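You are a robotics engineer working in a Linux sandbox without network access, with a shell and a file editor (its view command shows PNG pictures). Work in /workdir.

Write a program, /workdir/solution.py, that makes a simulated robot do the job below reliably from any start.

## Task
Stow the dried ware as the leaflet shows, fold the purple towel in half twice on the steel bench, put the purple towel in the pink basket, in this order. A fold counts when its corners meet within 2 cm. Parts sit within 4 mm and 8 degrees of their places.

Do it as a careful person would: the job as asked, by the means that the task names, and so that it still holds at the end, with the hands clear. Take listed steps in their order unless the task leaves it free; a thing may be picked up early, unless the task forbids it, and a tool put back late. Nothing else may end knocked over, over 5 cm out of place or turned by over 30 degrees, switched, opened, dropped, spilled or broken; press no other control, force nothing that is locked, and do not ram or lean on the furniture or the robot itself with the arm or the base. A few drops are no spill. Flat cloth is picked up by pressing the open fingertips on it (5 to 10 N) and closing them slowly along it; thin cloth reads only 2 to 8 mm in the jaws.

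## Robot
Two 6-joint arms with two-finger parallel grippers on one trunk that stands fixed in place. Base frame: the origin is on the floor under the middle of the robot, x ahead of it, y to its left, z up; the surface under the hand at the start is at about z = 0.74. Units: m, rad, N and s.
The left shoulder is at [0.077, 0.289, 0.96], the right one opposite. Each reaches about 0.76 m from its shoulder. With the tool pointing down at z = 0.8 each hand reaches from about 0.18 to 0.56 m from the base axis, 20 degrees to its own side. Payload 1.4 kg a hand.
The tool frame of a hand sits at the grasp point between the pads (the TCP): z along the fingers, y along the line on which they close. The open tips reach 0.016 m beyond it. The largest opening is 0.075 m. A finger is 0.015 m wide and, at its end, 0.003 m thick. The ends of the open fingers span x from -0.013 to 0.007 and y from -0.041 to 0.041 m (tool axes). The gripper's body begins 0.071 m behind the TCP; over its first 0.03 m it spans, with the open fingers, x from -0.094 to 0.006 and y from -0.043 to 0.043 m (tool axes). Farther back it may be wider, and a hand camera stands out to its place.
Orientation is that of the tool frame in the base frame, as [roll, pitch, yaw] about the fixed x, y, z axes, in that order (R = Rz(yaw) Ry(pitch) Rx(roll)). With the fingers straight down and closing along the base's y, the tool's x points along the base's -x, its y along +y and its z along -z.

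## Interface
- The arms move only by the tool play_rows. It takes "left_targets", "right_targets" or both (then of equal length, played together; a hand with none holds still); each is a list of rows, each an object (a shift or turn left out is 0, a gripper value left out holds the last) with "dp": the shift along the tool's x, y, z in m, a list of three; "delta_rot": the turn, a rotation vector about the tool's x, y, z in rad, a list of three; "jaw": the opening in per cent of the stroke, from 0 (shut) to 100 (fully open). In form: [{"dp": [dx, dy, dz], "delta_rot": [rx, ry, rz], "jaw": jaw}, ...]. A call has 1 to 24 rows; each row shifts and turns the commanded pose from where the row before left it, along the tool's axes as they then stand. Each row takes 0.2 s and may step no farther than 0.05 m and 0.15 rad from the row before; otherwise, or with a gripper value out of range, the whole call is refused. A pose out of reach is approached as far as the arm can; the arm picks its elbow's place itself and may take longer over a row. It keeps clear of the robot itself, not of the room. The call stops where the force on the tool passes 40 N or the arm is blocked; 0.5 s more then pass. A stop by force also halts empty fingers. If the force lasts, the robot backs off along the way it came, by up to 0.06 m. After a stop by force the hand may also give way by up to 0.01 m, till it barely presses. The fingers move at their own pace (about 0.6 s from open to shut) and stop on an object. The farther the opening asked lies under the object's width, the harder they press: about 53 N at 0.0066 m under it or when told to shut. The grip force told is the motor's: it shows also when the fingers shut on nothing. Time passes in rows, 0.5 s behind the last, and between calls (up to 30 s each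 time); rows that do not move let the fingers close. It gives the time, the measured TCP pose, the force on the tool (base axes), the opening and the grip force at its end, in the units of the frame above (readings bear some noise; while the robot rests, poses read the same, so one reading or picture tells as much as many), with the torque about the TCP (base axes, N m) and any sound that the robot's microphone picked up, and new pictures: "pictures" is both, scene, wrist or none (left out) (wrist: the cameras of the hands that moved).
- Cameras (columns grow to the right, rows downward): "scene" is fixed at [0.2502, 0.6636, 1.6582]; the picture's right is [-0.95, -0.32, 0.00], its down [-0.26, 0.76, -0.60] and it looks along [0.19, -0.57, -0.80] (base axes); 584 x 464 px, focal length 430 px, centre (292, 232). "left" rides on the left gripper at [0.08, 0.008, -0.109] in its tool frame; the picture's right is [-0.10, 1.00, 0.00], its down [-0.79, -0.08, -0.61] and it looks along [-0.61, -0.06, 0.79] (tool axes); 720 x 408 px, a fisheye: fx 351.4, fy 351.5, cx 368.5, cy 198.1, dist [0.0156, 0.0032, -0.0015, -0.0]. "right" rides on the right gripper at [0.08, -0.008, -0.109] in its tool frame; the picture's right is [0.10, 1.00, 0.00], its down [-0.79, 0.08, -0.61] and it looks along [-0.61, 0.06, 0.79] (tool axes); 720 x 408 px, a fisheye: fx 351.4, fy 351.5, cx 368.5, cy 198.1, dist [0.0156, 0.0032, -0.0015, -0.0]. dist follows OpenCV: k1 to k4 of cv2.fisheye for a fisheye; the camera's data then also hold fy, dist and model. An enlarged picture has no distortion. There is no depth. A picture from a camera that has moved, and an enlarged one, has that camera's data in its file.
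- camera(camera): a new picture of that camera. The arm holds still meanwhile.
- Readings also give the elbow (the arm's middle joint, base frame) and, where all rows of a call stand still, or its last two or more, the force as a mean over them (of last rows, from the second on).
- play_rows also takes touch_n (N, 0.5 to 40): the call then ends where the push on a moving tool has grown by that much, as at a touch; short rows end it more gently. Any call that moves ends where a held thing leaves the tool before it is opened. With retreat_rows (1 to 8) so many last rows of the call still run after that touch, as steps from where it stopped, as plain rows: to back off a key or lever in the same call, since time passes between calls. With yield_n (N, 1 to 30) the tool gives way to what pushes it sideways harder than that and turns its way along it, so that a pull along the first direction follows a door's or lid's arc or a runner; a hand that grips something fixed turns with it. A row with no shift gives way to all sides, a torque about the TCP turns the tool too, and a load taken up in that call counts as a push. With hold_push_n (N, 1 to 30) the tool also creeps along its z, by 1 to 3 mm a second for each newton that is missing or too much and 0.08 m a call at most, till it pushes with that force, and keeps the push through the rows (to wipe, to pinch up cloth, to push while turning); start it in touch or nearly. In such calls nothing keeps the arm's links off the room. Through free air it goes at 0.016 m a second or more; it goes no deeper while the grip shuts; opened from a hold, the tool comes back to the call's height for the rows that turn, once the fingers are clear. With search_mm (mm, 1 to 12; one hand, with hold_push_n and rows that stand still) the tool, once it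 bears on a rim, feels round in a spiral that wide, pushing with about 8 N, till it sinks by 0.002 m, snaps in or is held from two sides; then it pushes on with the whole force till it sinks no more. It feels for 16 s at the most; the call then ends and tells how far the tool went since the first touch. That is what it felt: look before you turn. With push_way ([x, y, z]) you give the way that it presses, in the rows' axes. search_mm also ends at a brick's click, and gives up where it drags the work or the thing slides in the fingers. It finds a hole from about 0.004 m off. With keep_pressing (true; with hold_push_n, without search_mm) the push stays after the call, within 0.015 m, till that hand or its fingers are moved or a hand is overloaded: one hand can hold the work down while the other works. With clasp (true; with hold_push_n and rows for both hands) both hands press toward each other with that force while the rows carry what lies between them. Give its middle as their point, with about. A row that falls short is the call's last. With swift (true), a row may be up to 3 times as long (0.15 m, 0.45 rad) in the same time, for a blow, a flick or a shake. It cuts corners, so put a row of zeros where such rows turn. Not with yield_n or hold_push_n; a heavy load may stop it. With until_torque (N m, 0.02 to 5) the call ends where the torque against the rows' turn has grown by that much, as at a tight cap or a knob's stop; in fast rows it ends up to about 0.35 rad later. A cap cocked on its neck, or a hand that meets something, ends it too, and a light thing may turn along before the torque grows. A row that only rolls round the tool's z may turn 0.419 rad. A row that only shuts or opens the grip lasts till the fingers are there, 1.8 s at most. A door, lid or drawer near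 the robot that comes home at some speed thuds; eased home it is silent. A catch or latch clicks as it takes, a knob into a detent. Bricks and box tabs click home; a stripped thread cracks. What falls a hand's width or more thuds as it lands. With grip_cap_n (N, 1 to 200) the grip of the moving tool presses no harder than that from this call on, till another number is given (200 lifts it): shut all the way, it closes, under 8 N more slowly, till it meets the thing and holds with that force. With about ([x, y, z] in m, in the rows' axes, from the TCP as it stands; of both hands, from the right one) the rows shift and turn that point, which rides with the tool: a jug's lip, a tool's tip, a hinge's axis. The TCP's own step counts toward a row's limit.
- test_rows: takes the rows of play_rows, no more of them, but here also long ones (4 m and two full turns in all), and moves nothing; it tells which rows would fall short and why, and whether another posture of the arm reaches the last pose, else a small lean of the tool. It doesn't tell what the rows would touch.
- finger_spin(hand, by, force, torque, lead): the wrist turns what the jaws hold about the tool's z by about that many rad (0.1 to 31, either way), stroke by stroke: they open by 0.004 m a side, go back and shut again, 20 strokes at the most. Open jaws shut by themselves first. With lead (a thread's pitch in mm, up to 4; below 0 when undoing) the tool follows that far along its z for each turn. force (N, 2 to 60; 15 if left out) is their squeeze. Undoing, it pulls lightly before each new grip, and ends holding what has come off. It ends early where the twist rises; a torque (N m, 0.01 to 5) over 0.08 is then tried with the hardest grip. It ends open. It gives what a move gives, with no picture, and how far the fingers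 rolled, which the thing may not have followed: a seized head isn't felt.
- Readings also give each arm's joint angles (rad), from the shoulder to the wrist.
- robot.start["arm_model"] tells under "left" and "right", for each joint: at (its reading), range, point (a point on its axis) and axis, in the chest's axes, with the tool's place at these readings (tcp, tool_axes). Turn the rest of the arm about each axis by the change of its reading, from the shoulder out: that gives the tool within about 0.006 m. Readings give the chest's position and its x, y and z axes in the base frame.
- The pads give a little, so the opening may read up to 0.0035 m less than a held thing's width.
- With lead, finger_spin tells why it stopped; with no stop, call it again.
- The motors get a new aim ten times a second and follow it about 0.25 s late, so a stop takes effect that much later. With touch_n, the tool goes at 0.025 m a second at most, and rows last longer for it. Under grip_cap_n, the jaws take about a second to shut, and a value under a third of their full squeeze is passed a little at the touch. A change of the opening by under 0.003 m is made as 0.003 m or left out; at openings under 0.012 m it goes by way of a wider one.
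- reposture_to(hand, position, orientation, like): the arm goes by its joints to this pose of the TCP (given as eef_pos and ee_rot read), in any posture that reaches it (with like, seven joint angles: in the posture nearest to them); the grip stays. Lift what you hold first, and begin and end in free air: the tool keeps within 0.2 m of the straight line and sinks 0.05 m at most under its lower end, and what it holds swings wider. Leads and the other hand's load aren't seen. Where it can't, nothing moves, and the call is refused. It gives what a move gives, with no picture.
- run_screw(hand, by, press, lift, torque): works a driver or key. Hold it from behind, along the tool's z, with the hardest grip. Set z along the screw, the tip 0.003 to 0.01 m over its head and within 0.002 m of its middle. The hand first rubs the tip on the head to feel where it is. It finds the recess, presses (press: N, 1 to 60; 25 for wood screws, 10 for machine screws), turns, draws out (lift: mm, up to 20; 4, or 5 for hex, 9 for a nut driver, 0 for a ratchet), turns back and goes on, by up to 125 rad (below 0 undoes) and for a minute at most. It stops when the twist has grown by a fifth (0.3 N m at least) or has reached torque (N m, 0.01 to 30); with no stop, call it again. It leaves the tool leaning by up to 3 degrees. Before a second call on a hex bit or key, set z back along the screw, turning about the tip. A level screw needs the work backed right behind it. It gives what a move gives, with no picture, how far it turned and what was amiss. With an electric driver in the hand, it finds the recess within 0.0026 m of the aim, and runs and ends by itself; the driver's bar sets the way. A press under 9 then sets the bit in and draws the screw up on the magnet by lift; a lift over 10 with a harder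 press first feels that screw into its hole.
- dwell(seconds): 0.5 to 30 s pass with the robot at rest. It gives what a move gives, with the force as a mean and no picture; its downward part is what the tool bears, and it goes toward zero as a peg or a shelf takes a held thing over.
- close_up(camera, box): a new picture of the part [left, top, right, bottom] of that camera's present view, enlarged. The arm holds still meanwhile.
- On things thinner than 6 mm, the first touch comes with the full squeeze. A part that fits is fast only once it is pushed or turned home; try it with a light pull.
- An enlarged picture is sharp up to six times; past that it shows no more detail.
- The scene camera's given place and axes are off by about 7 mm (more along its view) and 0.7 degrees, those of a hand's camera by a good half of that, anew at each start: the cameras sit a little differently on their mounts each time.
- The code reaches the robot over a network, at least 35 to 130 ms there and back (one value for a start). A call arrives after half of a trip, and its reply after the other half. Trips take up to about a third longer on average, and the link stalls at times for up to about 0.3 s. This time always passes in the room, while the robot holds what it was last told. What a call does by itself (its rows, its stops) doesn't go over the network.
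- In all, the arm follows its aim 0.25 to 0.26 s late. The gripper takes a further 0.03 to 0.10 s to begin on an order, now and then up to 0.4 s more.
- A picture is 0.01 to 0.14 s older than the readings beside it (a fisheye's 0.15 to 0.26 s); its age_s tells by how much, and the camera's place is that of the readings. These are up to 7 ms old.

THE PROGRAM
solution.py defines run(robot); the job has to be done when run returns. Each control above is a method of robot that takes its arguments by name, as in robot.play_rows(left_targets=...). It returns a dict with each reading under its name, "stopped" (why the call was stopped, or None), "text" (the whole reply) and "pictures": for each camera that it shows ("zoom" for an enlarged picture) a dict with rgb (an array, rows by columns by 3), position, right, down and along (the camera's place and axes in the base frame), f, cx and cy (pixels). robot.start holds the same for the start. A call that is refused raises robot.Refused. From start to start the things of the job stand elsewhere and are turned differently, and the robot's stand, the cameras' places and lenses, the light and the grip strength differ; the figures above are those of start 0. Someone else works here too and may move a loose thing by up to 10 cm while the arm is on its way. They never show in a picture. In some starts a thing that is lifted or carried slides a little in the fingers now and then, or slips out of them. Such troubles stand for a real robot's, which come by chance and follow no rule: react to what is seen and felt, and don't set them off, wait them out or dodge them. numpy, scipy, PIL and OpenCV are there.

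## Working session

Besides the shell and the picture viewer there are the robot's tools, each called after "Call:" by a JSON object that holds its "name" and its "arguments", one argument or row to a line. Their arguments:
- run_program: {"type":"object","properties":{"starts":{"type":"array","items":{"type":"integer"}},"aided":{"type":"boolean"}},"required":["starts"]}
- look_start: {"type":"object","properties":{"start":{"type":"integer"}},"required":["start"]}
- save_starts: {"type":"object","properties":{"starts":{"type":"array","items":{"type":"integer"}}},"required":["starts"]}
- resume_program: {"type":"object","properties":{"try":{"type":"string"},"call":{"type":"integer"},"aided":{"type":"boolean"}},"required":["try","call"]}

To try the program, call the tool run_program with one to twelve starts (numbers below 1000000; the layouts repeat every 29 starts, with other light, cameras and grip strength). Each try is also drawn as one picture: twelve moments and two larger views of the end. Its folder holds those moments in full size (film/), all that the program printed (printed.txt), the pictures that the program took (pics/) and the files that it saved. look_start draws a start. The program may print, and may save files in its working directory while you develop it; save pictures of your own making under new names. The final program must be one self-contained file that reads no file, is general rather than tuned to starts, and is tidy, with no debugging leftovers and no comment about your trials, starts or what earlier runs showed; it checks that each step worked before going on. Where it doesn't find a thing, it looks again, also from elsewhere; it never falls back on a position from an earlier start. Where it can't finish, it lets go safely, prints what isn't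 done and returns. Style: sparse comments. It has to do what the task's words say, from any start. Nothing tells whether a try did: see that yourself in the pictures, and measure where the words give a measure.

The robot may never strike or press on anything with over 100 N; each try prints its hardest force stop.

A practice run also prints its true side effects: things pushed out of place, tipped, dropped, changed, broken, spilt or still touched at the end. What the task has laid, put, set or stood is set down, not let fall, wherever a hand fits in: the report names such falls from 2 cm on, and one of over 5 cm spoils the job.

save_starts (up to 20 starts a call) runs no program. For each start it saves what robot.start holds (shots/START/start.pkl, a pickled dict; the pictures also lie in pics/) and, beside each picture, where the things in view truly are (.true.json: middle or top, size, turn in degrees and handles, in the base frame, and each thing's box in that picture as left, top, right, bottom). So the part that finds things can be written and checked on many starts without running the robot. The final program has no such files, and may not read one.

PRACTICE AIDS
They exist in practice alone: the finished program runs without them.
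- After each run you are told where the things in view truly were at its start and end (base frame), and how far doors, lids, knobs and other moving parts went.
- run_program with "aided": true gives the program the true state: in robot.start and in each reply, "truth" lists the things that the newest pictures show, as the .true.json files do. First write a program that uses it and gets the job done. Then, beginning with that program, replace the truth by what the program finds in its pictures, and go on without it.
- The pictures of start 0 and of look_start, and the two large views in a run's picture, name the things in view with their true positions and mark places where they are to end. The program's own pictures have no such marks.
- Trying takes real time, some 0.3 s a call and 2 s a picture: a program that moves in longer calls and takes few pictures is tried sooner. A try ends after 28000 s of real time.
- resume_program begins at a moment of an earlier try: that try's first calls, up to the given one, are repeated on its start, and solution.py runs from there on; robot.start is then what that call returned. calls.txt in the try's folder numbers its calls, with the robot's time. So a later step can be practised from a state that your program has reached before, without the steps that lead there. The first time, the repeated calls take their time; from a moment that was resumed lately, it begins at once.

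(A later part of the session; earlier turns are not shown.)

```bash
cd /workdir && cat src/e_ware.py
```

```text
# For a pinch on the rim: its radius and height, the slope of the wall, how deep the tips go, and the mass.
PINCH = {BOWL: (0.0595, 0.053, 22, 0.009, 0.2),
         SMALL_BASIN: (0.0745, 0.05, 42, 0.02, 0.1),
         LARGE_BASIN: (0.0885, 0.056, 42, 0.024, 0.15)}
ORDER = [LARGE_BASIN, SMALL_BASIN] + [BOWL] * BOWLS
SEATS = 0.008, 0.012, 0.016
BOWL_STEP = 0.0105
# Radius and height of the rim's inner edge, and of its outer one.
RIMS = {BOWL: ((0.0575, 0.052), (0.061, 0.052)),
        SMALL_BASIN: ((0.0675, 0.0475), (0.079, 0.049)),
        LARGE_BASIN: ((0.0815, 0.053), (0.093, 0.0546))}
# How far a vessel, and a ladle, may have moved in the fingers: from the usual to a bad slide.
SLIPS = (((0.0015, 0.0012, 0.0015, 0.04, 0.04, 0.02), (0.003, 0.0015, 0.004, 0.12, 0.15, 0.03), (0.005, 0.002, 0.006, 0.12, 0.4, 0.05)),
         ((0.002, 0.0006, 0.0007, 0.03, 0.04, 0.01), (0.006, 0.001, 0.002, 0.08, 0.15, 0.03), (0.012, 0.001, 0.003, 0.15, 0.4, 0.05)))
AJAR, FORK = 0.032, 0.056
TRIES = 5


def upright(axis):
    """The least turn that makes an axis vertical."""
    return turn(unit(np.cross(axis, UP)) * np.arccos(np.clip(axis[2], -1, 1)))


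def limited(v, most):
    return v * min(1, most / (np.linalg.norm(v) + 1e-12))


def pinch_pose(thing, azimuth, side, lean):
    """The hand's pose for a pinch on the rim of a vessel."""
    radius, height, slope, depth, _ = PINCH[thing.kind]
    square = tool(azimuth + 180, slope, 90 * side)
    R = square @ about((0, 1, 0), lean)
    p = radius * heading(azimuth) + height * UP + depth * square[:, 2] - TIP * R[:, 2] + 0.003 * R[:, 0]
    tipped = upright(thing.R[:, 2]).T if thing.tilt > 2 else np.eye(3)
    return thing.p + tipped @ p, tipped @ R


class Job:
    """What the steps share: the robot, the room and ways through it."""

    def __init__(self, room):
        self.room, self.body = room, room.body

    def other(self, arm):
        return self.body.left if arm is self.body.right else self.body.right

    def nearest_arm(self, p):
        return min(self.body.arms, key=lambda arm: dist(arm.foot, p))

    def travel(self, arm, p, R, over=0.9, **options):
        """Goes up, across and down to a pose."""
        start, R0 = arm.goal()
        path = [(at(start, over), R0)] if start[2] < over - 0.01 and dist(start, p) > 0.03 else []
        if p[2] < over - 0.01 and dist(start, p) > 0.03:
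            path.append((at(p, over), R))
        self.body.move({arm: [*path, (p, R)]}, **options)

    def park(self, arm, **options):
        if dist(arm.p, (0.26, 0.33 * arm.sign)) > 0.02:
            self.travel(arm, vec(0.26, 0.33 * arm.sign, 0.97), tool(), 0.95, **options)

    def withdraw(self, arm):
        """Lets go where the hand is, and backs out along the fingers."""
        arm.burden, arm.aim = 0, arm.read_pose()
        with suppress(Again):
            self.body.grip([arm], min(arm.gap + 0.012, OPEN))
        for way in (-0.04 * arm.R[:, 2], 0.04 * UP):
            with suppress(Again):
                self.body.shift(arm, way, step=0.012)

    def in_hand(self, arm, view, held):
        """The held thing (kind, place and axes in the hand), measured anew."""
        (p, R), (kind, offset, axes) = view.hand, held
        fits = []
        for spread, first in zip(SLIPS[kind is LADLE], (2500, 12000, 30000)):
            thing = Thing(kind, p + R @ offset, R @ axes, vec(*spread), (p + 0.01 * R[:, 2], R))
            fits.append((view.polish(thing, first=first) - 0.01 * len(fits), thing))
            if fits[-1][0] > CLEAR[kind] + 0.1 * (kind is LADLE):
                break
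        clear, thing = max(fits, key=lambda f: f[0])
        log('   in hand', np.round([f[0] for f in fits], 2), (thing.x[:3] * 1e3).round(1), np.degrees(thing.x[3:]).round(1), 'tilt %.1f' % thing.tilt, arm.gap)
        if arm.gap < 0.0012 or clear < 0.6 * CLEAR[kind]:
            raise Again("it is not in the hand")
        return kind, R.T @ (thing.p - p), R.T @ thing.R

    def carried(self, arm, held):
        p, R = arm.pose
        return Thing(held[0], p + R @ held[1], R @ held[2])

    def view_of(self, arm, target, aside=0, distance=0.27):
        """Takes the hand's camera to a place from which it sees a target."""
        self.park(self.other(arm))
        for tilt in range(10, 71, 10):
            p, R = self.room.vantage(arm, target, tool(arm.azimuth(target) + aside, tilt), distance)
            if self.ease(arm, p, R, OPEN) < 1:
                self.travel(arm, p, R, 0.93, jaw=OPEN, rest=3)
                return self.room.look(arm)
        return None

    def ease(self, arm, p, R, gap, skip=(), back=0.0, spare=0.06):
        """How well a pose suits: 0 is best, above 1 it cannot be taken."""
        reach = min(arm.spare(p, R), arm.spare(p + back * UP, R))
        if reach < spare:
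            return 9.0
        fingers, body = hand_points(p, R, gap)
        room = min(self.room.clearance(fingers, skip), self.room.clearance(body) - 0.004)
        inner = dist(p - 0.2 * R[:, 2], arm.foot)
        if room < 0.002 or inner < 0.13:
            return 9.0
        return 0.35 * max(0, 1 - reach / 0.3) + 0.4 * max(0, 1 - room / 0.015) + 0.2 * max(0, 1 - inner / 0.2)


class Stacking(Job):
    """Nests the basins and bowls on the stand's ring."""

    def __init__(self, room):
        super().__init__(room)
        self.stack = []
        self.last_seen = room.stand.p

    def seat(self):
        """Where the foot of the next vessel belongs."""
        axis, level = self.room.stand.p, len(self.stack)
        if level < 3:
            return at(axis, BENCH + SEATS[level])
        top = self.stack[-1].p
        z = 0.7 * top[2] + 0.3 * (BENCH + SEATS[2] + BOWL_STEP * (level - 3))
        return at(top + limited(at(axis - top, 0), 0.0015), z + BOWL_STEP)

    def hover(self):
        return max([BENCH + 0.04] + [t.p[2] + t.kind.height for t in self.stack]) + 0.012

    def plan(self, arm, thing, seat):
        """The pinch that suits both the vessel's place and its seat; None if there is none."""
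        seated, home, plans = Thing(thing.kind, seat), arm.azimuth(seat) + 180, []
        for side in (1, -1):
            for lean in (0, -12, -24, -36, -45):
                there = min(self.ease(arm, *pinch_pose(seated, home + a, side, lean), 0.02, self.stack,
                                      self.hover() - seat[2], 0.12) for a in range(-90, 91, 10))
                if there < 1:
                    here, azimuth = min((self.ease(arm, *pinch_pose(thing, a, side, lean), AJAR, [thing], 0.07), a)
                                        for a in range(0, 360, 10))
                    plans.append((here + there + abs(lean) / 100, azimuth, side, lean))
        return min(plans)[1:] if plans and min(plans)[0] < 5 else None

    def spare_places(self, kind, near):
        """Free flat places for a vessel between the robot and the stand, the nearest first."""
        room, places = self.room, []
        for x in np.arange(0.27, room.stand.p[0] - 0.04, 0.02):
            for y in np.arange(-0.5, 0.3, 0.02) + room.stand.p[1]:
                z = room.ground(vec(x, y, 0), kind.discs[-1][0])
                if z and all(dist((x, y), t.p) > t.kind.radius + kind.radius + 0.02 for t in room.things if t.kind.discs):
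                    places.append(vec(x, y, z))
        return sorted(places, key=lambda p: dist(p, near))

    def route(self, thing):
        """The arm that takes a vessel, and where to: its seat or, if that is too far, within the other arm's reach."""
        arm, seat = self.nearest_arm(thing.p), self.seat()
        for hand in (arm, self.other(arm)):
            if self.plan(hand, thing, seat):
                return hand, seat, True
        for place in self.spare_places(thing.kind, self.other(arm).foot)[:120:4]:
            if self.plan(arm, thing, place) and self.plan(self.other(arm), Thing(thing.kind, place), seat):
                return arm, place, False
        raise GiveUp(f"a {thing.kind.name} is out of reach")

    def relocate(self, view, thing):
        """Replaces a listed vessel by what this picture shows of it."""
        self.room.forget(thing)
        self.last_seen = thing.p
        seen = self.room.locate(view, thing.kind, thing.p)
        if seen is None:
            raise Again("it is not where it was")
        self.room.things.append(seen)
        log('   moved %.1f tilt %.1f' % (1e3 * dist(seen.p, thing.p), seen.tilt))
        return seen

    def pick(self, arm, thing, seat):
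        body, room = self.body, self.room
        for _ in range(4):
            pinch = self.plan(arm, thing, seat)
            log('plan', thing.kind.name, arm.side, pinch, body.reply['time_s'])
            if pinch is None:
                raise Again("there is no pinch for it")
            p, R = pinch_pose(thing, *pinch)
            self.travel(arm, p - 0.035 * R[:, 2] + 0.025 * UP, R, 0.88, jaw=AJAR, rest=3)
            before, thing = thing, self.relocate(room.look(arm), thing)
            if dist(before.p, thing.p) < 0.012:
                break
        p, R = pinch_pose(thing, *pinch)
        body.go(arm, p - 0.02 * R[:, 2], R, step=0.02, rest=3)
        before, thing = thing, self.relocate(room.snap(arm), thing)
        if dist(before.p, thing.p) > 0.006:
            raise Again("it was moved")
        p, R = pinch_pose(thing, *pinch)
        body.trim(arm, p - 0.02 * R[:, 2], R, 0.002, 1)
        body.shift(arm, 0.02 * R[:, 2], step=0.008, rest=1)
        body.trim(arm, p, R, 0.001, 2)
        log('   miss', (R.T @ (arm.p - p) * 1e3).round(1))
        p, R = arm.pose
        room.forget(thing)
        body.grip([arm], 0.012, 2)
        body.grip([arm], 0)
        arm.burden = PINCH[thing.kind][4]
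        body.shift(arm, 0.015 * UP, step=0.008, rest=3)
        return self.in_hand(arm, room.snap(arm), (thing.kind, R.T @ (thing.p - p), R.T @ thing.R))

    def holding(self, arm, held, centre, spin=0.0, R=None):
        """The hand's pose that holds the vessel upright at a place."""
        R = arm.R if R is None else R
        R = about(UP, spin) @ upright(R @ held[2][:, 2]) @ R
        return centre - R @ held[1], R

    def best_spin(self, arm, held, seat, high):
        cost, spin = min((self.ease(arm, *self.holding(arm, held, seat, s), 0.02, self.stack, high - seat[2], 0.02)
                          + abs(s) / 2000, s) for s in range(-180, 180, 4))
        if cost > 5:
            raise Again("it sits badly in the hand")
        return spin

    def carry(self, arm, held, seat, high):
        """Brings a vessel over its seat, as low as the things on the way allow."""
        low = BENCH + 0.072
        first = self.holding(arm, held, at(self.carried(arm, held).p, low))
        last = self.holding(arm, held, at(seat, high), self.best_spin(arm, held, seat, high))
        before = last[0] - 0.1 * heading(arm.azimuth(seat)) * (high > low), last[1]
        middle = arm.midway(first, before)
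        middle = self.holding(arm, held, at(middle[0] + middle[1] @ held[1], max(high, low)), R=middle[1])
        self.body.move({arm: [first, middle, before, last]}, step=0.03, angle=0.1, rest=3)
        return self.in_hand(arm, self.room.look(arm, [self.carried(arm, held)]), held)

    def set_down(self, arm, held, seat, nested):
        """Lets a vessel go just above its seat, where the outer finger is still clear of the rim below."""
        body, room, kind = self.body, self.room, held[0]
        away = unit(at(seat - arm.p, 0))
        tight = nested and kind is SMALL_BASIN
        seat = seat + (0.002 * UP + 0.0055 * away if tight else 0.003 * UP if nested and kind is BOWL else 0.0015 * UP)
        p, R = self.holding(arm, held, seat + 0.007 * UP)
        body.trim(arm, at(p, arm.p[2]), R, 0.002, 1)
        body.shift(arm, (p[2] - arm.p[2]) * UP, step=0.012, rest=1)
        body.trim(arm, p, R, 0.001, 2)
        held = self.in_hand(arm, room.snap(arm), held)
        body.trim(arm, *self.holding(arm, held, seat), 0.001, 3)
        log('   near ', ((self.carried(arm, held).p - at(room.stand.p, BENCH)) * 1e3).round(1), arm.force, tru(body.reply))
        body.shift(arm, -0.002 * away, jaw=arm.gap + (0.0055 if tight else 0.012), rest=1)
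        log('   open ', ((self.carried(arm, held).p - at(room.stand.p, BENCH)) * 1e3).round(1), arm.force, tru(body.reply))
        arm.burden = 0
        body.shift(arm, -(PINCH[kind][3] + 0.012) * arm.R[:, 2] - 0.005 * away * tight, step=0.006)
        log('   back ', 'away', away[:2].round(2), arm.force, tru(body.reply))
        body.shift(arm, 0.035 * UP - 0.005 * arm.R[:, 2], jaw=AJAR, rest=3)

    def measure(self, arm, kind, around, view=None):
        """The vessel that lies at a place in the stack, or None."""
        thing = Thing(kind, around, spread=vec(0.004, 0.004, 0.002, 0.03, 0.03, 1e-5) if kind is BOWL else STANDING)
        view = view or self.room.look(arm, [thing])
        clear = view.polish(thing)
        log('   measure %.2f' % clear, ((thing.p - at(self.room.stand.p, BENCH)) * 1e3).round(1), 'tilt %.1f' % thing.tilt, tru(self.body.robot.last, 3), ''.join(t.kind.name[0] for t in view.marks))
        thing.landmark = False
        return thing if clear > 0.8 * CLEAR[kind] else None

    def look_at_ring(self, arm, tilt=24, roll=90):
        ring = self.room.stand.p
        self.park(self.other(arm))
        p = at(ring - 0.085 * heading(arm.azimuth(ring)), max(0.87, self.hover() + 0.045))
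        self.travel(arm, *arm.leaned(p, tool(arm.azimuth(ring), tilt, roll), 0.1), jaw=AJAR, rest=3)
        return self.room.look(arm)

    def remeasure(self, arm):
        top = self.stack[-1]
        for hand in (arm, self.other(arm)):
            seen = self.measure(hand, top.kind, top.p, self.look_at_ring(hand))
            if seen:
                self.stack[-1] = self.room.things[self.room.things.index(top)] = seen
                return
        raise Again("the top of the stack is not seen")

    def nudge_pose(self, centre, kind, azimuth, tilt, pull):
        """The pose in which both open fingers just touch a vessel's near rim, from inside or outside."""
        radius, height = RIMS[kind][not pull]
        x, y, z = (0.0064, 0.0041, 0.002) if pull else (-0.008, 0, 0.013)
        R = tool(azimuth, tilt)
        return centre + height * UP - np.sqrt(radius ** 2 - (FORK / 2 + y) ** 2) * heading(azimuth) - R @ vec(x, 0, z), R

    def centre(self):
        """Moves the top vessel to the middle: the two fingers, like a fork, pull or push its near rim."""
        body, top = self.body, self.stack[-1]
        goal, ways = at(self.room.stand.p, top.p[2]), []
        off = top.p - goal
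        for arm in body.arms:
            for pull in (True,) if len(self.stack) in (2, 3) else (True, False):
                for aside in range(-45, 46, 15):
                    azimuth = arm.azimuth(goal) + aside
                    poses = [self.nudge_pose(goal, top.kind, azimuth, tilt, pull) for tilt in range(28, 46, 3)]
                    pose = next((pose for pose in poses if arm.spare(pose[0] + 0.012 * heading(azimuth) + 0.02 * UP, pose[1]) > 0.08), None)
                    back = heading(azimuth) * (1 if pull else -1)
                    if pose and self.ease(arm, *pose, FORK, self.stack) < 1:
                        ways.append((unit(off) @ back - abs(aside) / 400 + 0.1 * (dist(arm.p, goal) < 0.25), arm, pose, back))
        score, arm, (p, R), back = max(ways, key=lambda w: w[0], default=(0, None, (0, 0), 0))
        if score < 0.4:
            return False
        log('   nudge', arm.side, back.round(2), np.degrees(np.arccos(-R[2, 2])).round())
        self.park(self.other(arm))
        start = p + off + 0.004 * back
        self.travel(arm, start + 0.025 * UP, R, max(0.9, self.hover() + 0.03), jaw=FORK, rest=3)
        self.room.look(arm)
        body.go(arm, start, R, step=0.01, rest=1)
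        body.trim(arm, start, R, 0.001, 2)
        body.shift(arm, p - start, step=0.002, rest=1)
        body.trim(arm, p, R, 0.0007, 2)
        log('   nudged', ((arm.p - p) * 1e3).round(1), arm.force, tru(body.reply))
        body.move({arm: [(p + 0.006 * back + 0.003 * UP, R), (p + 0.008 * back + 0.03 * UP, R)]}, step=0.008)
        self.remeasure(arm)
        return True

    def learn_ring(self):
        """Looks at the empty ring from the postures in which the hands will work there."""
        left, right = self.body.arms
        for arm, tilt, roll in ((left, 24, -90), (left, 24, 90), (right, 24, -90), (right, 42, 90)):
            self.look_at_ring(arm, tilt, roll)
        self.room.fixed = len(self.room.views)

    def add(self, thing):
        self.stack.append(thing)
        self.room.things.append(thing)

    def seek(self, kind):
        """Looks for a vessel that is not where it should be: on the stack, where it was last, then everywhere."""
        room, seat = self.room, self.seat()
        if dist(self.last_seen, seat) < 0.15:
            arm = self.nearest_arm(seat)
            seen = self.measure(arm, kind, seat, self.look_at_ring(arm))
            if seen and seen.p[2] > seat[2] - 0.005 and seen.tilt < 12:
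                return self.add(seen)
        sweep = [vec(x, y + room.stand.p[1], BENCH) for x in (0.3, 0.52) for y in (-0.55, -0.3, -0.05, 0.2)]
        sweep.sort(key=lambda p: dist(p, self.last_seen))
        for place, aside in [(self.last_seen, 0), (self.last_seen, 40), *[(p, 0) for p in sweep]]:
            view = self.view_of(self.nearest_arm(place), at(place, BENCH + 0.04), aside)
            if view and (seen := room.locate(view, kind, at(place, BENCH), 0.25)):
                log('   found', seen.p, seen.tilt)
                return room.things.append(seen)
        raise GiveUp(f"a {kind.name} was not found")

    def loose(self, kind):
        return [t for t in self.room.all_of(kind) if t not in self.stack]

    def put_back(self, arm):
        """After a mishap: lowers what may still be in the fingers till it stands, and lets go."""
        self.last_seen = at(arm.p, BENCH) if arm.burden else self.last_seen
        if arm.burden and arm.gap > 0.0012:
            with suppress(Again):
                self.body.shift(arm, (BENCH + 0.045 - arm.p[2]) * UP, step=0.005, touch_n=8)
        self.withdraw(arm)

    def take_one(self, kind):
        """One attempt to bring a vessel of this kind to the stack, or nearer to it."""
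        room = self.room
        if len(self.loose(kind)) < ORDER[len(self.stack):].count(kind):
            return self.seek(kind)
        thing = min(self.loose(kind), key=lambda t: dist(t.p, room.stand.p))
        arm, seat, nested = self.route(thing)
        self.park(self.other(arm))
        try:
            held = self.pick(arm, thing, seat)
            held = self.carry(arm, held, seat, self.hover() if nested else BENCH + 0.072)
            self.set_down(arm, held, seat, nested)
        except Again:
            self.put_back(arm)
            raise
        self.last_seen = seat
        if nested:
            seen = self.measure(arm, kind, seat)
            if seen and seen.p[2] > seat[2] - 0.005:
                self.add(seen)
        elif seen := room.locate(room.look(arm), kind, seat):
            room.things.append(seen)

    def is_true(self, within):
        return dist(self.stack[-1].p, self.room.stand.p) < within

    def run(self):
        self.learn_ring()
        for level, kind in enumerate(ORDER):
            nudges = 0
            for _ in range(3 * TRIES):
                try:
                    if len(self.stack) == level:
                        self.take_one(kind)
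                        continue
                    nudges += 1
                    if nudges > 3 or self.is_true(0.0016 + 0.0004 * nudges + 0.0006 * (level > 3)) or not self.centre():
                        break
                except Again as why:
                    log('   AGAIN', why)
                    for arm in self.body.arms:
                        if arm.p[2] < 0.87:
                            self.withdraw(arm)
            if len(self.stack) == level:
                raise GiveUp(f"a {kind.name} could not be stacked")
```

```bash
cd /workdir && cat src/g_towel.py e3.py src/dev.py e.py e2.py
```

```text
SIDE = 0.275
# A pinch takes the cloth this far from its side edge; the outer finger stands off the cloth.
MARGIN, OFF_EDGE = 0.012, 0.005
AHEAD, ASIDE = vec(1, 0, 0), vec(0, 1, 0)


def tips(p, R):
    """The hand's pose that has the lower edge of the fingertips at p."""
    return p - R @ vec(np.clip(-0.025 * R[2, 0], -0.004, 0.004), 0, TIP), R


def trunk_gap(p, R):
    return hand_points(p, R, 0.03)[1][:, 0].min() - 0.185


class Pinch:
    """A way to take cloth: the fingertips' middle, the hand's heading and lean, and the gap that it closes from."""

    def __init__(self, arm, p, facing, lean, gap, cost):
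        self.arm, self.p, self.facing, self.lean, self.gap = arm, p, facing, lean, gap
        self.R = tool(facing, lean)
        spare = arm.spare(*self.pose())
        self.cost = cost + max(0, 0.3 - spare) - 20 * min(0, trunk_gap(*self.pose())) + 9 * (spare < 0.08)

    def pose(self, height=0.0):
        return tips(self.p + height * UP, self.R)


class Cloth(Job):
    """Pinching, carrying and letting go of cloth."""

    def pinches(self, arm, corner, inward, along, gap, turns=(0,), lean=12):
        """Pinches at a corner whose edges run inward and along; they close inward, or turned toward along."""
        out = []
        for angle in turns:
            way = unit(inward * np.cos(np.radians(angle)) + along * np.sin(np.radians(angle)))
            p = at(corner, BENCH + 0.002) + MARGIN * (inward + along) + (gap / 2 - OFF_EDGE - MARGIN) * way
            out += [Pinch(arm, p, bearing(way) + side, lean + more, gap, abs(angle) / 90 + abs(more) / 50)
                    for side in (90, -90) for more in (0, 10, 20, -10, -20, -30, -40) if -35 < lean + more < 45]
        return sorted([pinch for pinch in out if pinch.cost < 3], key=lambda pinch: pinch.cost)

    def choose(self, *options):
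        """The best pinches, one of each list, that the arms can take together."""
        for choice in sorted(product(*options), key=lambda c: sum(pinch.cost for pinch in c))[:40]:
            if self.body.can({c.arm: [c.pose(0.06), c.pose(), (c.pose()[0] - 0.012 * AHEAD - 0.006 * c.arm.sign * ASIDE, None)]
                              for c in choice}):
                log('   chose', [(round(wrap(c.facing)), c.lean, round(float(c.cost), 2)) for c in choice])
                return choice
        raise Again("there is no pinch for it")

    def pinch(self, choice, thick=0.0):
        """Presses the open fingertips on the cloth, closes them slowly and lifts a little."""
        body, arms = self.body, [c.arm for c in choice]
        body.move({c.arm: [c.pose(0.06), c.pose(0.012 + thick)] for c in choice}, jaw=choice[0].gap, rest=1)
        for c in choice:
            body.trim(c.arm, *c.pose(0.012 + thick), 0.0015, 1)
        body.move({arm: [(arm.goal()[0] - (0.012 + thick) * UP, None)] for arm in arms}, step=0.005)
        body.play({arm: [{}] * 3 for arm in arms}, hold_push_n=6)
        for _ in range(4):
            with suppress(Again):
                body.grip(arms, 0, int(max(arm.gap for arm in arms) / 0.004) + 1, hold_push_n=6)
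                break
        body.move({arm: [(arm.p + 0.01 * UP, None), (arm.p + 0.03 * UP, None)] for arm in arms}, step=0.01, jaw=0, rest=2)
        log('   pinched', [arm.gap for arm in arms])
        self.check_hold(arms)

    def check_hold(self, arms):
        if min(arm.gap for arm in arms) < 0.0008:
            raise Again("the cloth is not in the fingers")

    def held_at(self, arm, p, R):
        """The pose with the fingertips at p, leaned no more than reach and trunk need."""
        pose = next((pose for tilt in range(0, 41, 4) if trunk_gap(*(pose := tips(p, about(ASIDE, tilt) @ R))) > 0), tips(p, R))
        for _ in range(2):
            pose = tips(p, arm.leaned(*pose, 0.07)[1])
        return pose

    def carry(self, paths, **options):
        """paths: {arm: [(fingertips' place, axes), ...]}."""
        paths = {arm: [self.held_at(arm, *pose) for pose in path] for arm, path in paths.items()}
        log('   can', self.body.can(paths))
        self.body.move(paths, **{"step": 0.02, **options})
        self.check_hold(paths)
        return {arm: path[-1] for arm, path in paths.items()}

    def let_go(self, arms, way, sweep=0.012, gap=0.03):
        """Opens, and leaves along the way that the held edge should fall."""
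        self.body.grip(arms, gap, 3)
        self.body.move({arm: [(arm.goal()[0] + sweep * way + 0.003 * UP, None), (arm.goal()[0] + (sweep + 0.008) * way + 0.04 * UP, None)]
                        for arm in arms}, step=0.01)
def run(robot):
  robot=Tape(robot); V=variant('e3d'); log('variant',V,os.getcwd()); shots=[]; T0=time.time()
  MODE,G1,G2,ALONG,SWEEP,G3,HOLD=[(0,.035,.04,.06,.02,.05,.04),(0,.035,.045,.04,.03,.06,.065),(1,.035,.05,.05,.025,.045,.012),(2,.035,.035,.069,.03,.07,.05)][V%4]
  try:
    b=Robot(robot); L,R=b.arms; room=Room(b); room.survey(); job=Cloth(room); S=room.stand.p-(0,.1242,0)
    for c in robot.calls: towel(c[2],room)
    B=[t for c in robot.calls for t in things(c[2],'basket')][0]; B=vec(*B['top'])+at(room.stand.p-STANDXY[0],0)
    x0,y0=S[0]-.125-SIDE/2,float(np.clip(-.05,S[1]-.075,S[1]+.075)); mid=vec(x0,y0,BENCH)
    def zoom(tag,z=.78,w=.5,m=None): return tlog(tag,szoom(robot,at(mid if m is None else m,z),w),room)
    def keep(tag):
        for a in b.arms:
            v=room.look(a); shots.append(dict(tag=tag,data=v.data,p=v.p,R=v.R,zoom=1,hand=v.hand,gap=v.gap,truth=towel(robot.last,room)[0]))
    def over(tag,m=None):
        m=mid if m is None else m
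        b.move({a:[(at(a.p,max(a.p[2],.84)),None),a.leaned(vec(m[0]-.05,m[1]+.2*a.sign,.95),tool(-40*a.sign,-8),.1)] for a in b.arms},jaw=OPEN,rest=3)
        keep(tag); return zoom(tag)
    def grab(*O,thick=0):
        for k in range(3):
            P=job.choose(*O)
            try: job.pinch(P,thick); return P
            except Again: b.move({p.arm:[p.pose(.008)] for p in P},step=.012); job.let_go([p.arm for p in P],0*UP)
        raise GiveUp('no pinch')
    c=over('start',vec(x0,S[1],BENCH)); turns=(0,15,30,45,60,75,90)
    E={L:(heading(-5),heading(-95)),R:(heading(32),heading(120))}; O=[]
    for a,k in ((L,2),(R,3)):
        O.append(job.pinches(a,c[k],*E[a],.035,turns))
        for p in O[-1]:
            f=wrap(p.facing-90*a.sign-bearing(E[a][1])); p.f=-a.sign*np.clip(-a.sign*f,0,90); p.cost+=abs(f-p.f)/30
            inner=p.p+.0175*max((p.R[:,1],-p.R[:,1]),key=lambda d:d@(E[a][0]+E[a][1]))-c[k]; p.inner=inner@E[a][0],inner@E[a][1]
    P=grab(*O); far=x0+SIDE/2; W={}
    for p in P:
        a=p.arm; q=p.p; top=vec(far,y0+(SIDE/2-p.inner[1]-.001)*a.sign,BENCH+.295); p.Rf=Rf=tool(p.f,15*abs(p.f)/90); p.top=top
        arc=[(.252*np.sin(t),.25*np.cos(t)) for t in np.radians([8,22,36,50,64,78,90][:5 if MODE==0 else 7])]
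        W[a]=[(q+vec(.03,0,.07),p.R),(at((q+top)/2,.93),blend((q,p.R),(q,Rf),.5)[1]),(top-(.04,0,0),Rf),(top,Rf)],[(at(top,BENCH+.006)+vec(-x,0,z),Rf) for x,z in arc]
    job.carry({a:w[0] for a,w in W.items()},step=.025,rest=3); zoom('hang',.88,.6)
    job.carry({a:w[1] for a,w in W.items()},rest=3); c=zoom('laid')
    U=lambda i,j:unit(at(c[j]-c[i],0))
    def fold(P,T,way,z,sweep,ts=(.15,.3,.5,.7,.85,1)):
        W={p.arm:[(at(p.p+(T[p.arm]-p.p)*t,BENCH+z*t+.085*np.sin(np.pi*t)**.8),p.R) for t in ts] for p in P}
        for a,pose in job.carry(W,rest=1).items(): b.trim(a,*pose,.002,1)
        zoom('over',w=.4,m=np.mean(list(T.values()),0)); job.let_go(list(W),way,sweep)
    if MODE==0:
        keep('held'); side=U(0,1); way=np.cross(side,UP)
        for p in P: p.p=at(c[1 if p.arm is L else 0],BENCH)-.25*way-p.inner[1]*p.arm.sign*side; p.R=p.Rf
        fold(P,{p.arm:p.p+(.25-p.inner[0]+.004)*way for p in P},way,.008,SWEEP,(.3,.5,.7,.85,1))
    else:
        job.let_go(b.arms,-AHEAD,.004); c=over('spread'); log('wall',time.time()-T0)
        k=dict(turns=(0,)) if MODE==1 else dict(turns=(90,),lean=-18)
        P=grab(job.pinches(L,c[2],U(2,1),U(2,3),G1,**k),job.pinches(R,c[3],U(3,0),U(3,2),G1,**k))
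        c=zoom('pinched'); side=U(0,1); way=np.cross(side,UP); back,inw=(G1-OFF_EDGE-.004,MARGIN) if MODE==1 else (MARGIN,G1-OFF_EDGE-.002)
        fold(P,{L:c[1]-back*way-inw*side,R:c[0]-back*way+inw*side},way,.008,SWEEP)
    c=over('fold1'); log('   GAPS',((c[2]-c[1])*1e3).round(),((c[3]-c[0])*1e3).round())
    e0,e1=(c[0]+c[3])/2-(ALONG-MARGIN)*way,(c[1]+c[2])/2-(ALONG-MARGIN)*way; way2=unit(at(e1-e0,0))
    job.park(L)
    P=grab(job.pinches(R,e0,way2,-way,G2),thick=.008); zoom('pinched')
    fold(P,{R:e1-MARGIN*way-(G2-OFF_EDGE-.004)*way2},way2,.016,SWEEP)
    c=over('fold2'); log('   GAPS',((c-c[1])*1e3).round().tolist())
    job.park(R); e=c.mean(0)-(HOLD-MARGIN)*way
    P=grab(job.pinches(L,e,-way2,-way,G3,lean=22),thick=.016); zoom('pinched'); p=P[0]
    job.carry({L:[(p.p+vec(0,-.03,.08),p.R),(p.p+vec(0,-.07,.19),p.R)]},rest=2); zoom('lifted',.82)
    top=vec(B[0]+.069-HOLD,B[1]-.065,BENCH+.19)
    job.carry({L:[(vec(.44,top[1],top[2]),p.R),(top,p.R)]},rest=2); zoom('basket',.82,.4,B)
    job.carry({L:[(at(top,BENCH+.014)+vec(0,.11*np.sin(t),.115*np.cos(t)),p.R) for t in np.radians([8,25,42,58,74,90])]},rest=1); zoom('laid',.78,.35,B)
    job.let_go([L],ASIDE,.004); b.shift(L,vec(-.05,0,.08)); job.park(L); c=zoom('end',.76,.3,B); log('   GAPS',((c-c[1])*1e3).round().tolist(),'basket',B)
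  except (Again,GiveUp) as e: log('END',e,b.reply['text'][b.reply['text'].find('hand out')-6:][:200])
  finally: log('wall',time.time()-T0); robot.save(); pickle.dump(shots,open('shots.pkl','wb'))

import pickle, os, time
np.set_printoptions(precision=4,suppress=True,linewidth=200)
LOGF=open('log.txt','w')
def log(*a):
    print(*a,file=LOGF,flush=True)
def state(b,tag='',arms=None):
    for a in arms or b.arms:
        p,R=a.pose; g=a.goal()
        log('%6.1f'%b.reply['time_s'],tag,a.side[0],p,'err',np.round((p-g[0])*1000,1),np.round(np.degrees(turn_of(R@g[1].T)),1),'F',a.force,'gap',a.gap,b.reply[a.side+'_grip_force'],b.reply['stopped'] or '')
def things(rep,name): return [t for t in rep.get('truth',[]) if name in t['name']]
class Tape:
    "records every call, so that a run can be replayed offline"
    def __init__(s,robot): s.r=robot; s.start=robot.start; s.calls=[]; s.Refused=robot.Refused; s.truth={}
    def __getattr__(s,name):
        def f(**k):
            r=getattr(s.r,name)(**k); s.calls.append((name,k,dict(r,pictures={c:dict(p,rgb=None) for c,p in r.get('pictures',{}).items()}))); s.last=r
            if r.get('stopped'): log('   STOP',name,r['stopped'])
            return r
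        return f
    def save(s): pickle.dump((s.start,s.calls),open('tape.pkl','wb'))
def szoom(robot,P,w):
    c=Camera(robot.start['pictures']['scene'])
    u,v=c.project(P); w=w*c.f[0]/np.linalg.norm(P-c.p); h=w*464/584
    u=np.clip(u,w/2,584-w/2); v=np.clip(v,h/2,464-h/2)
    return robot.close_up(camera='scene',box=[int(u-w/2),int(v-h/2),int(u+w/2),int(v+h/2)])
def wzoom(room,view,P,w):
    u,v=view.project(P); h=min(w,400); u=np.clip(u,w/2,720-w/2); v=np.clip(v,h/2,408-h/2)
    return View(room.robot.close_up(camera=view.arm.side,box=[int(u-w/2),int(v-h/2),int(u+w/2),int(v+h/2)])['pictures']['zoom'],view.arm)
def report(room):
    for a in room.body.arms:
        log(a.side,'off',np.degrees(a.x[:6]).round(2),'foot',(a.x[6:9]*1e3).round(1),np.degrees(a.x[9:11]).round(2),'mount',(a.x[11:14]*1e3).round(1),np.degrees(a.x[14:17]).round(2),'sag',np.degrees(a.x[17:]).round(2))
    log(' '.join(v.arm.side[0]+':'+''.join(t.kind.name[0] for t in v.marks) for v in room.views))
    log([(t.kind.name,*np.round(t.p[:2]*1e3).astype(int).tolist()) for t in room.things])
STANDXY=[]
def tr(rep,kind,near):
    for t in things(rep,'stand'): STANDXY[:]=[vec(*t['centre'][:2],.74)+(0,.1247,0)]
    T=things(rep,{'bowl':'bowl','small basin':'small nest','large basin':'large nest'}[kind.name])
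    if T and STANDXY:
        T=sorted(T,key=lambda t:np.linalg.norm(vec(*t['centre'])-near-(0,0,.2)) if dist(t['centre'],near)<.12 else 9)[:1]
        log('   TRUE',[(np.round((vec(*t['centre'])-STANDXY[0])*1e3,1).tolist(),t['tilt']) for t in T])

def tru(rep,last=2):
    for t in things(rep,'stand'): STANDXY[:]=[vec(*t['centre'][:2],.74)+(0,.1247,0)]
    T=[t for t in rep.get('truth',[]) if ('bowl' in t['name'] or 'basin' in t['name']) and STANDXY and dist(t['centre'],STANDXY[0])<.03]
    T.sort(key=lambda t:t['centre'][2]+(-.02 if 'large' in t['name'] else -.01 if 'small' in t['name'] else 0))
    return ' '.join('%s(%.0f %.0f %.0f|%d)'%(t['name'][0].upper(),*((vec(*t['centre'])-STANDXY[0])*1e3-(0,0,t['size'][2]*500)),t['tilt']) for t in T[-last:])
def checkpoint(name,robot,obj):
    room=obj if isinstance(obj,Room) else obj.room; r=room.robot
    room.robot=room.body.robot=room.body.left.robot=room.body.right.robot=None
    for v in room.views: v.shed()
    import types,sys
    class P(pickle.Pickler):
        def persistent_id(s,o):
            if isinstance(o,(type,Kind)):
                for k,v in G.items():
                    if v is o: return k
    P(open(name+'.ck','wb')).dump(obj); log('checkpoint',name,len(robot.calls))
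    room.robot=room.body.robot=room.body.left.robot=room.body.right.robot=r
def restore(path,robot):
    class U(pickle.Unpickler):
        def persistent_load(s,k): return G[k]
    obj=U(open(path,'rb')).load(); room=obj if isinstance(obj,Room) else obj.room
    room.robot=room.body.robot=room.body.left.robot=room.body.right.robot=robot
    return obj
G=globals()
def lnear(rep,p):
    T=things(rep,'ladle'); return min(T,key=lambda t:np.linalg.norm(vec(*t['centre'])-p)) if T else None
def ltru(rep,p):
    t=lnear(rep,p); return t and '(%.0f %.0f %.0f) yaw %d tilt %d'%(*(vec(*t['centre'])*1e3),t['yaw'],t['tilt'])
LCENTRE=vec(.09,0,.009)
def lerr(rep,l):
    t=lnear(rep,l.point(*LCENTRE))
    return t and 'err%s yaw %d/%d tilt %d/%.0f'%(((l.point(*LCENTRE)-t['centre'])*1e3).round(0),t['yaw'],bearing(l.R[:,0]),t['tilt'],np.degrees(np.arccos((l.R@CUP_AXES)[2,2])))
def htru(rep):
    for t in things(rep,'stand'): STANDXY[:]=[vec(*t['centre'][:2],.74)+(0,.1247,0)]
    return ' '.join('(%.0f %.0f %.0f|%d,%d)'%(*((vec(*t['centre'])-STANDXY[0])*1e3),t['yaw'],t['tilt']) for t in things(rep,'ladle') if t['centre'][2]>.82)
def variant(tag):
    i=0
    while True:
        try: os.mkdir('/workdir/var/%s_%d'%(tag,i)); return i
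        except FileExistsError: i+=1
def towel(rep,room):
    for t in things(rep,'stand'): STANDXY[:]=[vec(*t['centre'][:2],.74)+(0,.1242,0)]
    T=things(rep,'towel')
    if T: return np.array(T[0]['own_corners'])+at(room.stand.p-STANDXY[0],0),T[0]
    return None,None
def tlog(tag,rep,room):
    c,t=towel(rep,room)
    log('%6.1f'%room.body.reply['time_s'],tag,t and ' | '.join('%.0f %.0f %.0f'%tuple((p-(0,0,.74))*1e3) for p in c)+' open %.2f top %.0f'%(t['lies_open'],(t['top_z']-.74)*1e3),'gap',*['%.1f'%(a.gap*1e3) for a in room.body.arms]); return c
def run(robot):
  robot=Tape(robot)
  try:
    b=Robot(robot); L,R=b.arms; room=Room(b); t0=time.process_time()
    room.survey(); report(room); log(time.process_time()-t0,b.reply['time_s'],len(room.cloth))
    for c in robot.calls: tru(c[2])
    st=Stacking(room); st.run(); log('END',tru(robot.last,9),b.reply['time_s'],time.process_time(),__import__('resource').getrusage(0).ru_maxrss/1e3)
    checkpoint('stacked',robot,st)
    # test of the nudge on a tall stack
    x=room.stand.x.copy(); P=room.stand.p.copy()
    class Fake:
        def __getattr__(s,n): return P+d if n=='p' and __import__('sys')._getframe(1).f_code.co_name=='centre' else getattr(real,n)
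    real=room.stand
    for d in (vec(.006,.002,0),vec(0,0,0)):
        room.stand=Fake(); log('TEST',d); st.centre(); log(tru(robot.last,9))
  finally: robot.save()
def run(robot):
  robot=Tape(robot)
  try:
    st=restore('/workdir/runs/016_start33/stacked.ck',robot); room=st.room; b=room.body
    room.stand.outline=STAND.outline
    tru(robot.start)
    h=Hanging(room); h.run(); log('END',htru(robot.last),b.reply['time_s'],time.process_time())
    checkpoint('hung',robot,h)
  finally: robot.save()
```

```bash
cd /workdir && cat off.py mont.py; ls runs | tail -30; ls runs/022_start1
```

```text
import glob
for f in sorted(glob.glob('/workdir/src/[a-h]_*.py')): exec(compile(open(f).read(),f,'exec'))
import pickle,sys,json,os,time,io
exec(open('/workdir/src/dev.py').read().replace("open('log.txt','w')","sys.stdout if os.environ.get('LOG') else io.StringIO()"))
from mont import mont
np.set_printoptions(precision=4,suppress=True,linewidth=200)
class Fake:
    def __init__(s,n): s.start=pickle.load(open(f'/workdir/shots/{n}/start.pkl','rb')) if isinstance(n,int) else n
def truth(n):
    T={}
    for f in glob.glob(f'/workdir/shots/{n%29}/**/*.true.json',recursive=True):
        t=json.load(open(f))
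        for o in (t if isinstance(t,list) else t['things']): T[(o['name'],tuple(o.get('centre',o.get('top'))))]=o
    return list(T.values())
def stand_xy(n): return vec(*[t for t in truth(n) if 'stand' in t['name']][0]['centre'][:2],0)
def true_things(n):
    S=stand_xy(n); o=[]
    for k,ps in ((BOWL,[(-245,391),(-356,492),(-356,290),(-134,492),(-134,290),(-355,-487)]),(LARGE_BASIN,[(-173,-451)]),(SMALL_BASIN,[(-330,-314)]),(TRAY,[(-245,391),(-245,-389)])):
        for p in ps: o.append(Thing(k,S+at(vec(*p)/1000,k.foot),spread=vec(4e-4,4e-4,2e-4,1e-5,1e-5,1e-5)))
    return o
def rect(cam,o,e1,e2,w,h,res,grid=0.02,gamma=0.7):
    "image of the plane o+e1*s+e2*t; s right, t down"
    s,t=np.meshgrid((np.arange(int(w/res))+.5)*res,(np.arange(int(h/res))+.5)*res)
    P=vec(*o)+s[...,None]*vec(*e1)+t[...,None]*vec(*e2); u=cam.project(P)
    im=sample(cam.rgb,u)[...,::-1]*cam.sees(u)[...,None]; im=np.ascontiguousarray((255*(im/255.)**gamma).astype(np.uint8))
    if grid:
        for a in np.arange(0,w,grid):
            for c in np.arange(0,h,grid): cv2.circle(im,(int(a/res),int(c/res)),1,(0,255,255) if abs(a/grid%5)>.01 or abs(c/grid%5)>.01 else (0,0,255),-1)
    return im
def draw(cam,P,col=(0,255,0),im=None,r=1,gamma=0.7,k=1):
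    if im is None:
        im=np.ascontiguousarray((255*(cam.rgb[...,::-1]/255.)**gamma).astype(np.uint8))
        if k!=1: im=cv2.resize(im,None,fx=k,fy=k,interpolation=cv2.INTER_CUBIC)
    U=np.atleast_2d(P); U=cam.project(U) if U.shape[-1]==3 else U
    for u in U.reshape(-1,2)*k:
        if np.all(np.abs(u)<5000): cv2.circle(im,(int((u[0]-.5)*16),int((u[1]-.5)*16)),int(r*16),col,-1,cv2.LINE_AA,4)
    return im
def show(v,things=None,k=1,r=.8):
    im=draw(v,np.zeros((0,2)),k=k)
    for t in (v.marks if things is None else things):
        draw(v,v.edges(t,t.outline)[0],(0,0,255),im,r,k=k)
        if t in v.marks: draw(v,v.marks[t][1],(0,255,0),im,r,k=k)
    return im
def old_views(start):
    "views of run 005, with the old calibration"
    out,st=pickle.load(open(f'/workdir/runs/005_start{start}/cal.pkl','rb')); b=Robot(Fake(st)); C=pickle.load(open('/workdir/cals.pkl','rb')); V=[]
    for a in b.arms: c=C[(start,a.side)]; a.x=np.r_[c[:9],0,0,c[9:]]
    for h,rep in out:
        a=getattr(b,h); cam=Camera(rep['pictures'][h]); R=cam.R@a.mount[1].T; q=a.chain.solve(cam.p-R@a.mount[0],R)[0]
        a.reply=dict(st); a.reply[h+'_joint angles']=np.insert(q,2,0); V.append(View(rep['pictures'][h],a))
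    return b,V
class Replay:
    "serves the recorded replies in order"
    def __init__(s,run): s.start,s.calls=pickle.load(open(f'/workdir/runs/{run}/tape.pkl','rb')); s.i=0; s.Refused=RuntimeError; s.run=run
    def full(s,i):
        r=s.calls[i][2]; P={}
        for c,p in r.get('pictures',{}).items():
            f=sorted(glob.glob(f'/workdir/runs/{s.run}/pics/*_{c}.png'))
            if p['rgb'] is None:
                n=sum(c in x[2].get('pictures',{}) for x in s.calls[i:]); p=dict(p,rgb=cv2.imread(f[-n])[...,::-1].copy())
            P[c]=p
        return dict(r,pictures=P)
    def __getattr__(s,name):
        def f(**k):
            while s.calls[s.i][0]!=name: s.i+=1
            s.i+=1; s.last=s.full(s.i-1); return s.last
        return f
def tape_views(run,b=None,only=None):
    r=Replay(run); b=b or Robot(r); V=[]
    for i,(name,k,rep) in enumerate(r.calls):
        if 'left_eef_pos' in rep: b.take(rep)
        if name in('camera','close_up') and k['camera']!='scene' and (not only or only(i)):
            rep=r.full(i)
            v=View(next(iter(rep['pictures'].values())),getattr(b,k['camera'])); v.truth=rep.get('truth'); v.call=i; v.reply=b.reply; V.append(v)
    return b,V
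import sys, cv2, numpy as np
def mont(files, cols, scale=1.0, labels=None, gamma=1.0):
    ims=[]
    for i,f in enumerate(files):
        im=cv2.imread(f) if isinstance(f,str) else f.copy()
        if gamma!=1: im=(255*(im/255.)**gamma).astype(np.uint8)
        if scale!=1: im=cv2.resize(im,None,fx=scale,fy=scale,interpolation=cv2.INTER_AREA if scale<1 else cv2.INTER_CUBIC)
        lab=labels[i] if labels else (f[-30:] if isinstance(f,str) else str(i))
        cv2.putText(im,lab,(3,14),0,0.45,(0,255,255),1)
        ims.append(im)
    h=max(i.shape[0] for i in ims); w=max(i.shape[1] for i in ims)
    rows=(len(ims)+cols-1)//cols
    out=np.zeros((rows*h,cols*w,3),np.uint8)
    for k,i in enumerate(ims): out[k//cols*h:k//cols*h+i.shape[0],k%cols*w:k%cols*w+i.shape[1]]=i
    return out
if __name__=='__main__':
    cv2.imwrite(sys.argv[1],mont(sys.argv[4:],int(sys.argv[2]),float(sys.argv[3])))
014_start6
014_start7
014_start9
015_start2
015_start6
015_start7
015_start9
016_start33
016_start6
016_start9
017_start33
018_start0
018_start1
018_start2
018_start4
018_start6
018_start9
019_start6
020_start0
020_start1
020_start4
020_start6
021_start0
021_start1
021_start4
021_start6
022_start1
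022_start3
022_start6
022_start9
calls.txt
film
film.png
log.txt
pics
printed.txt
shots.pkl
solution.py
tape.pkl
```

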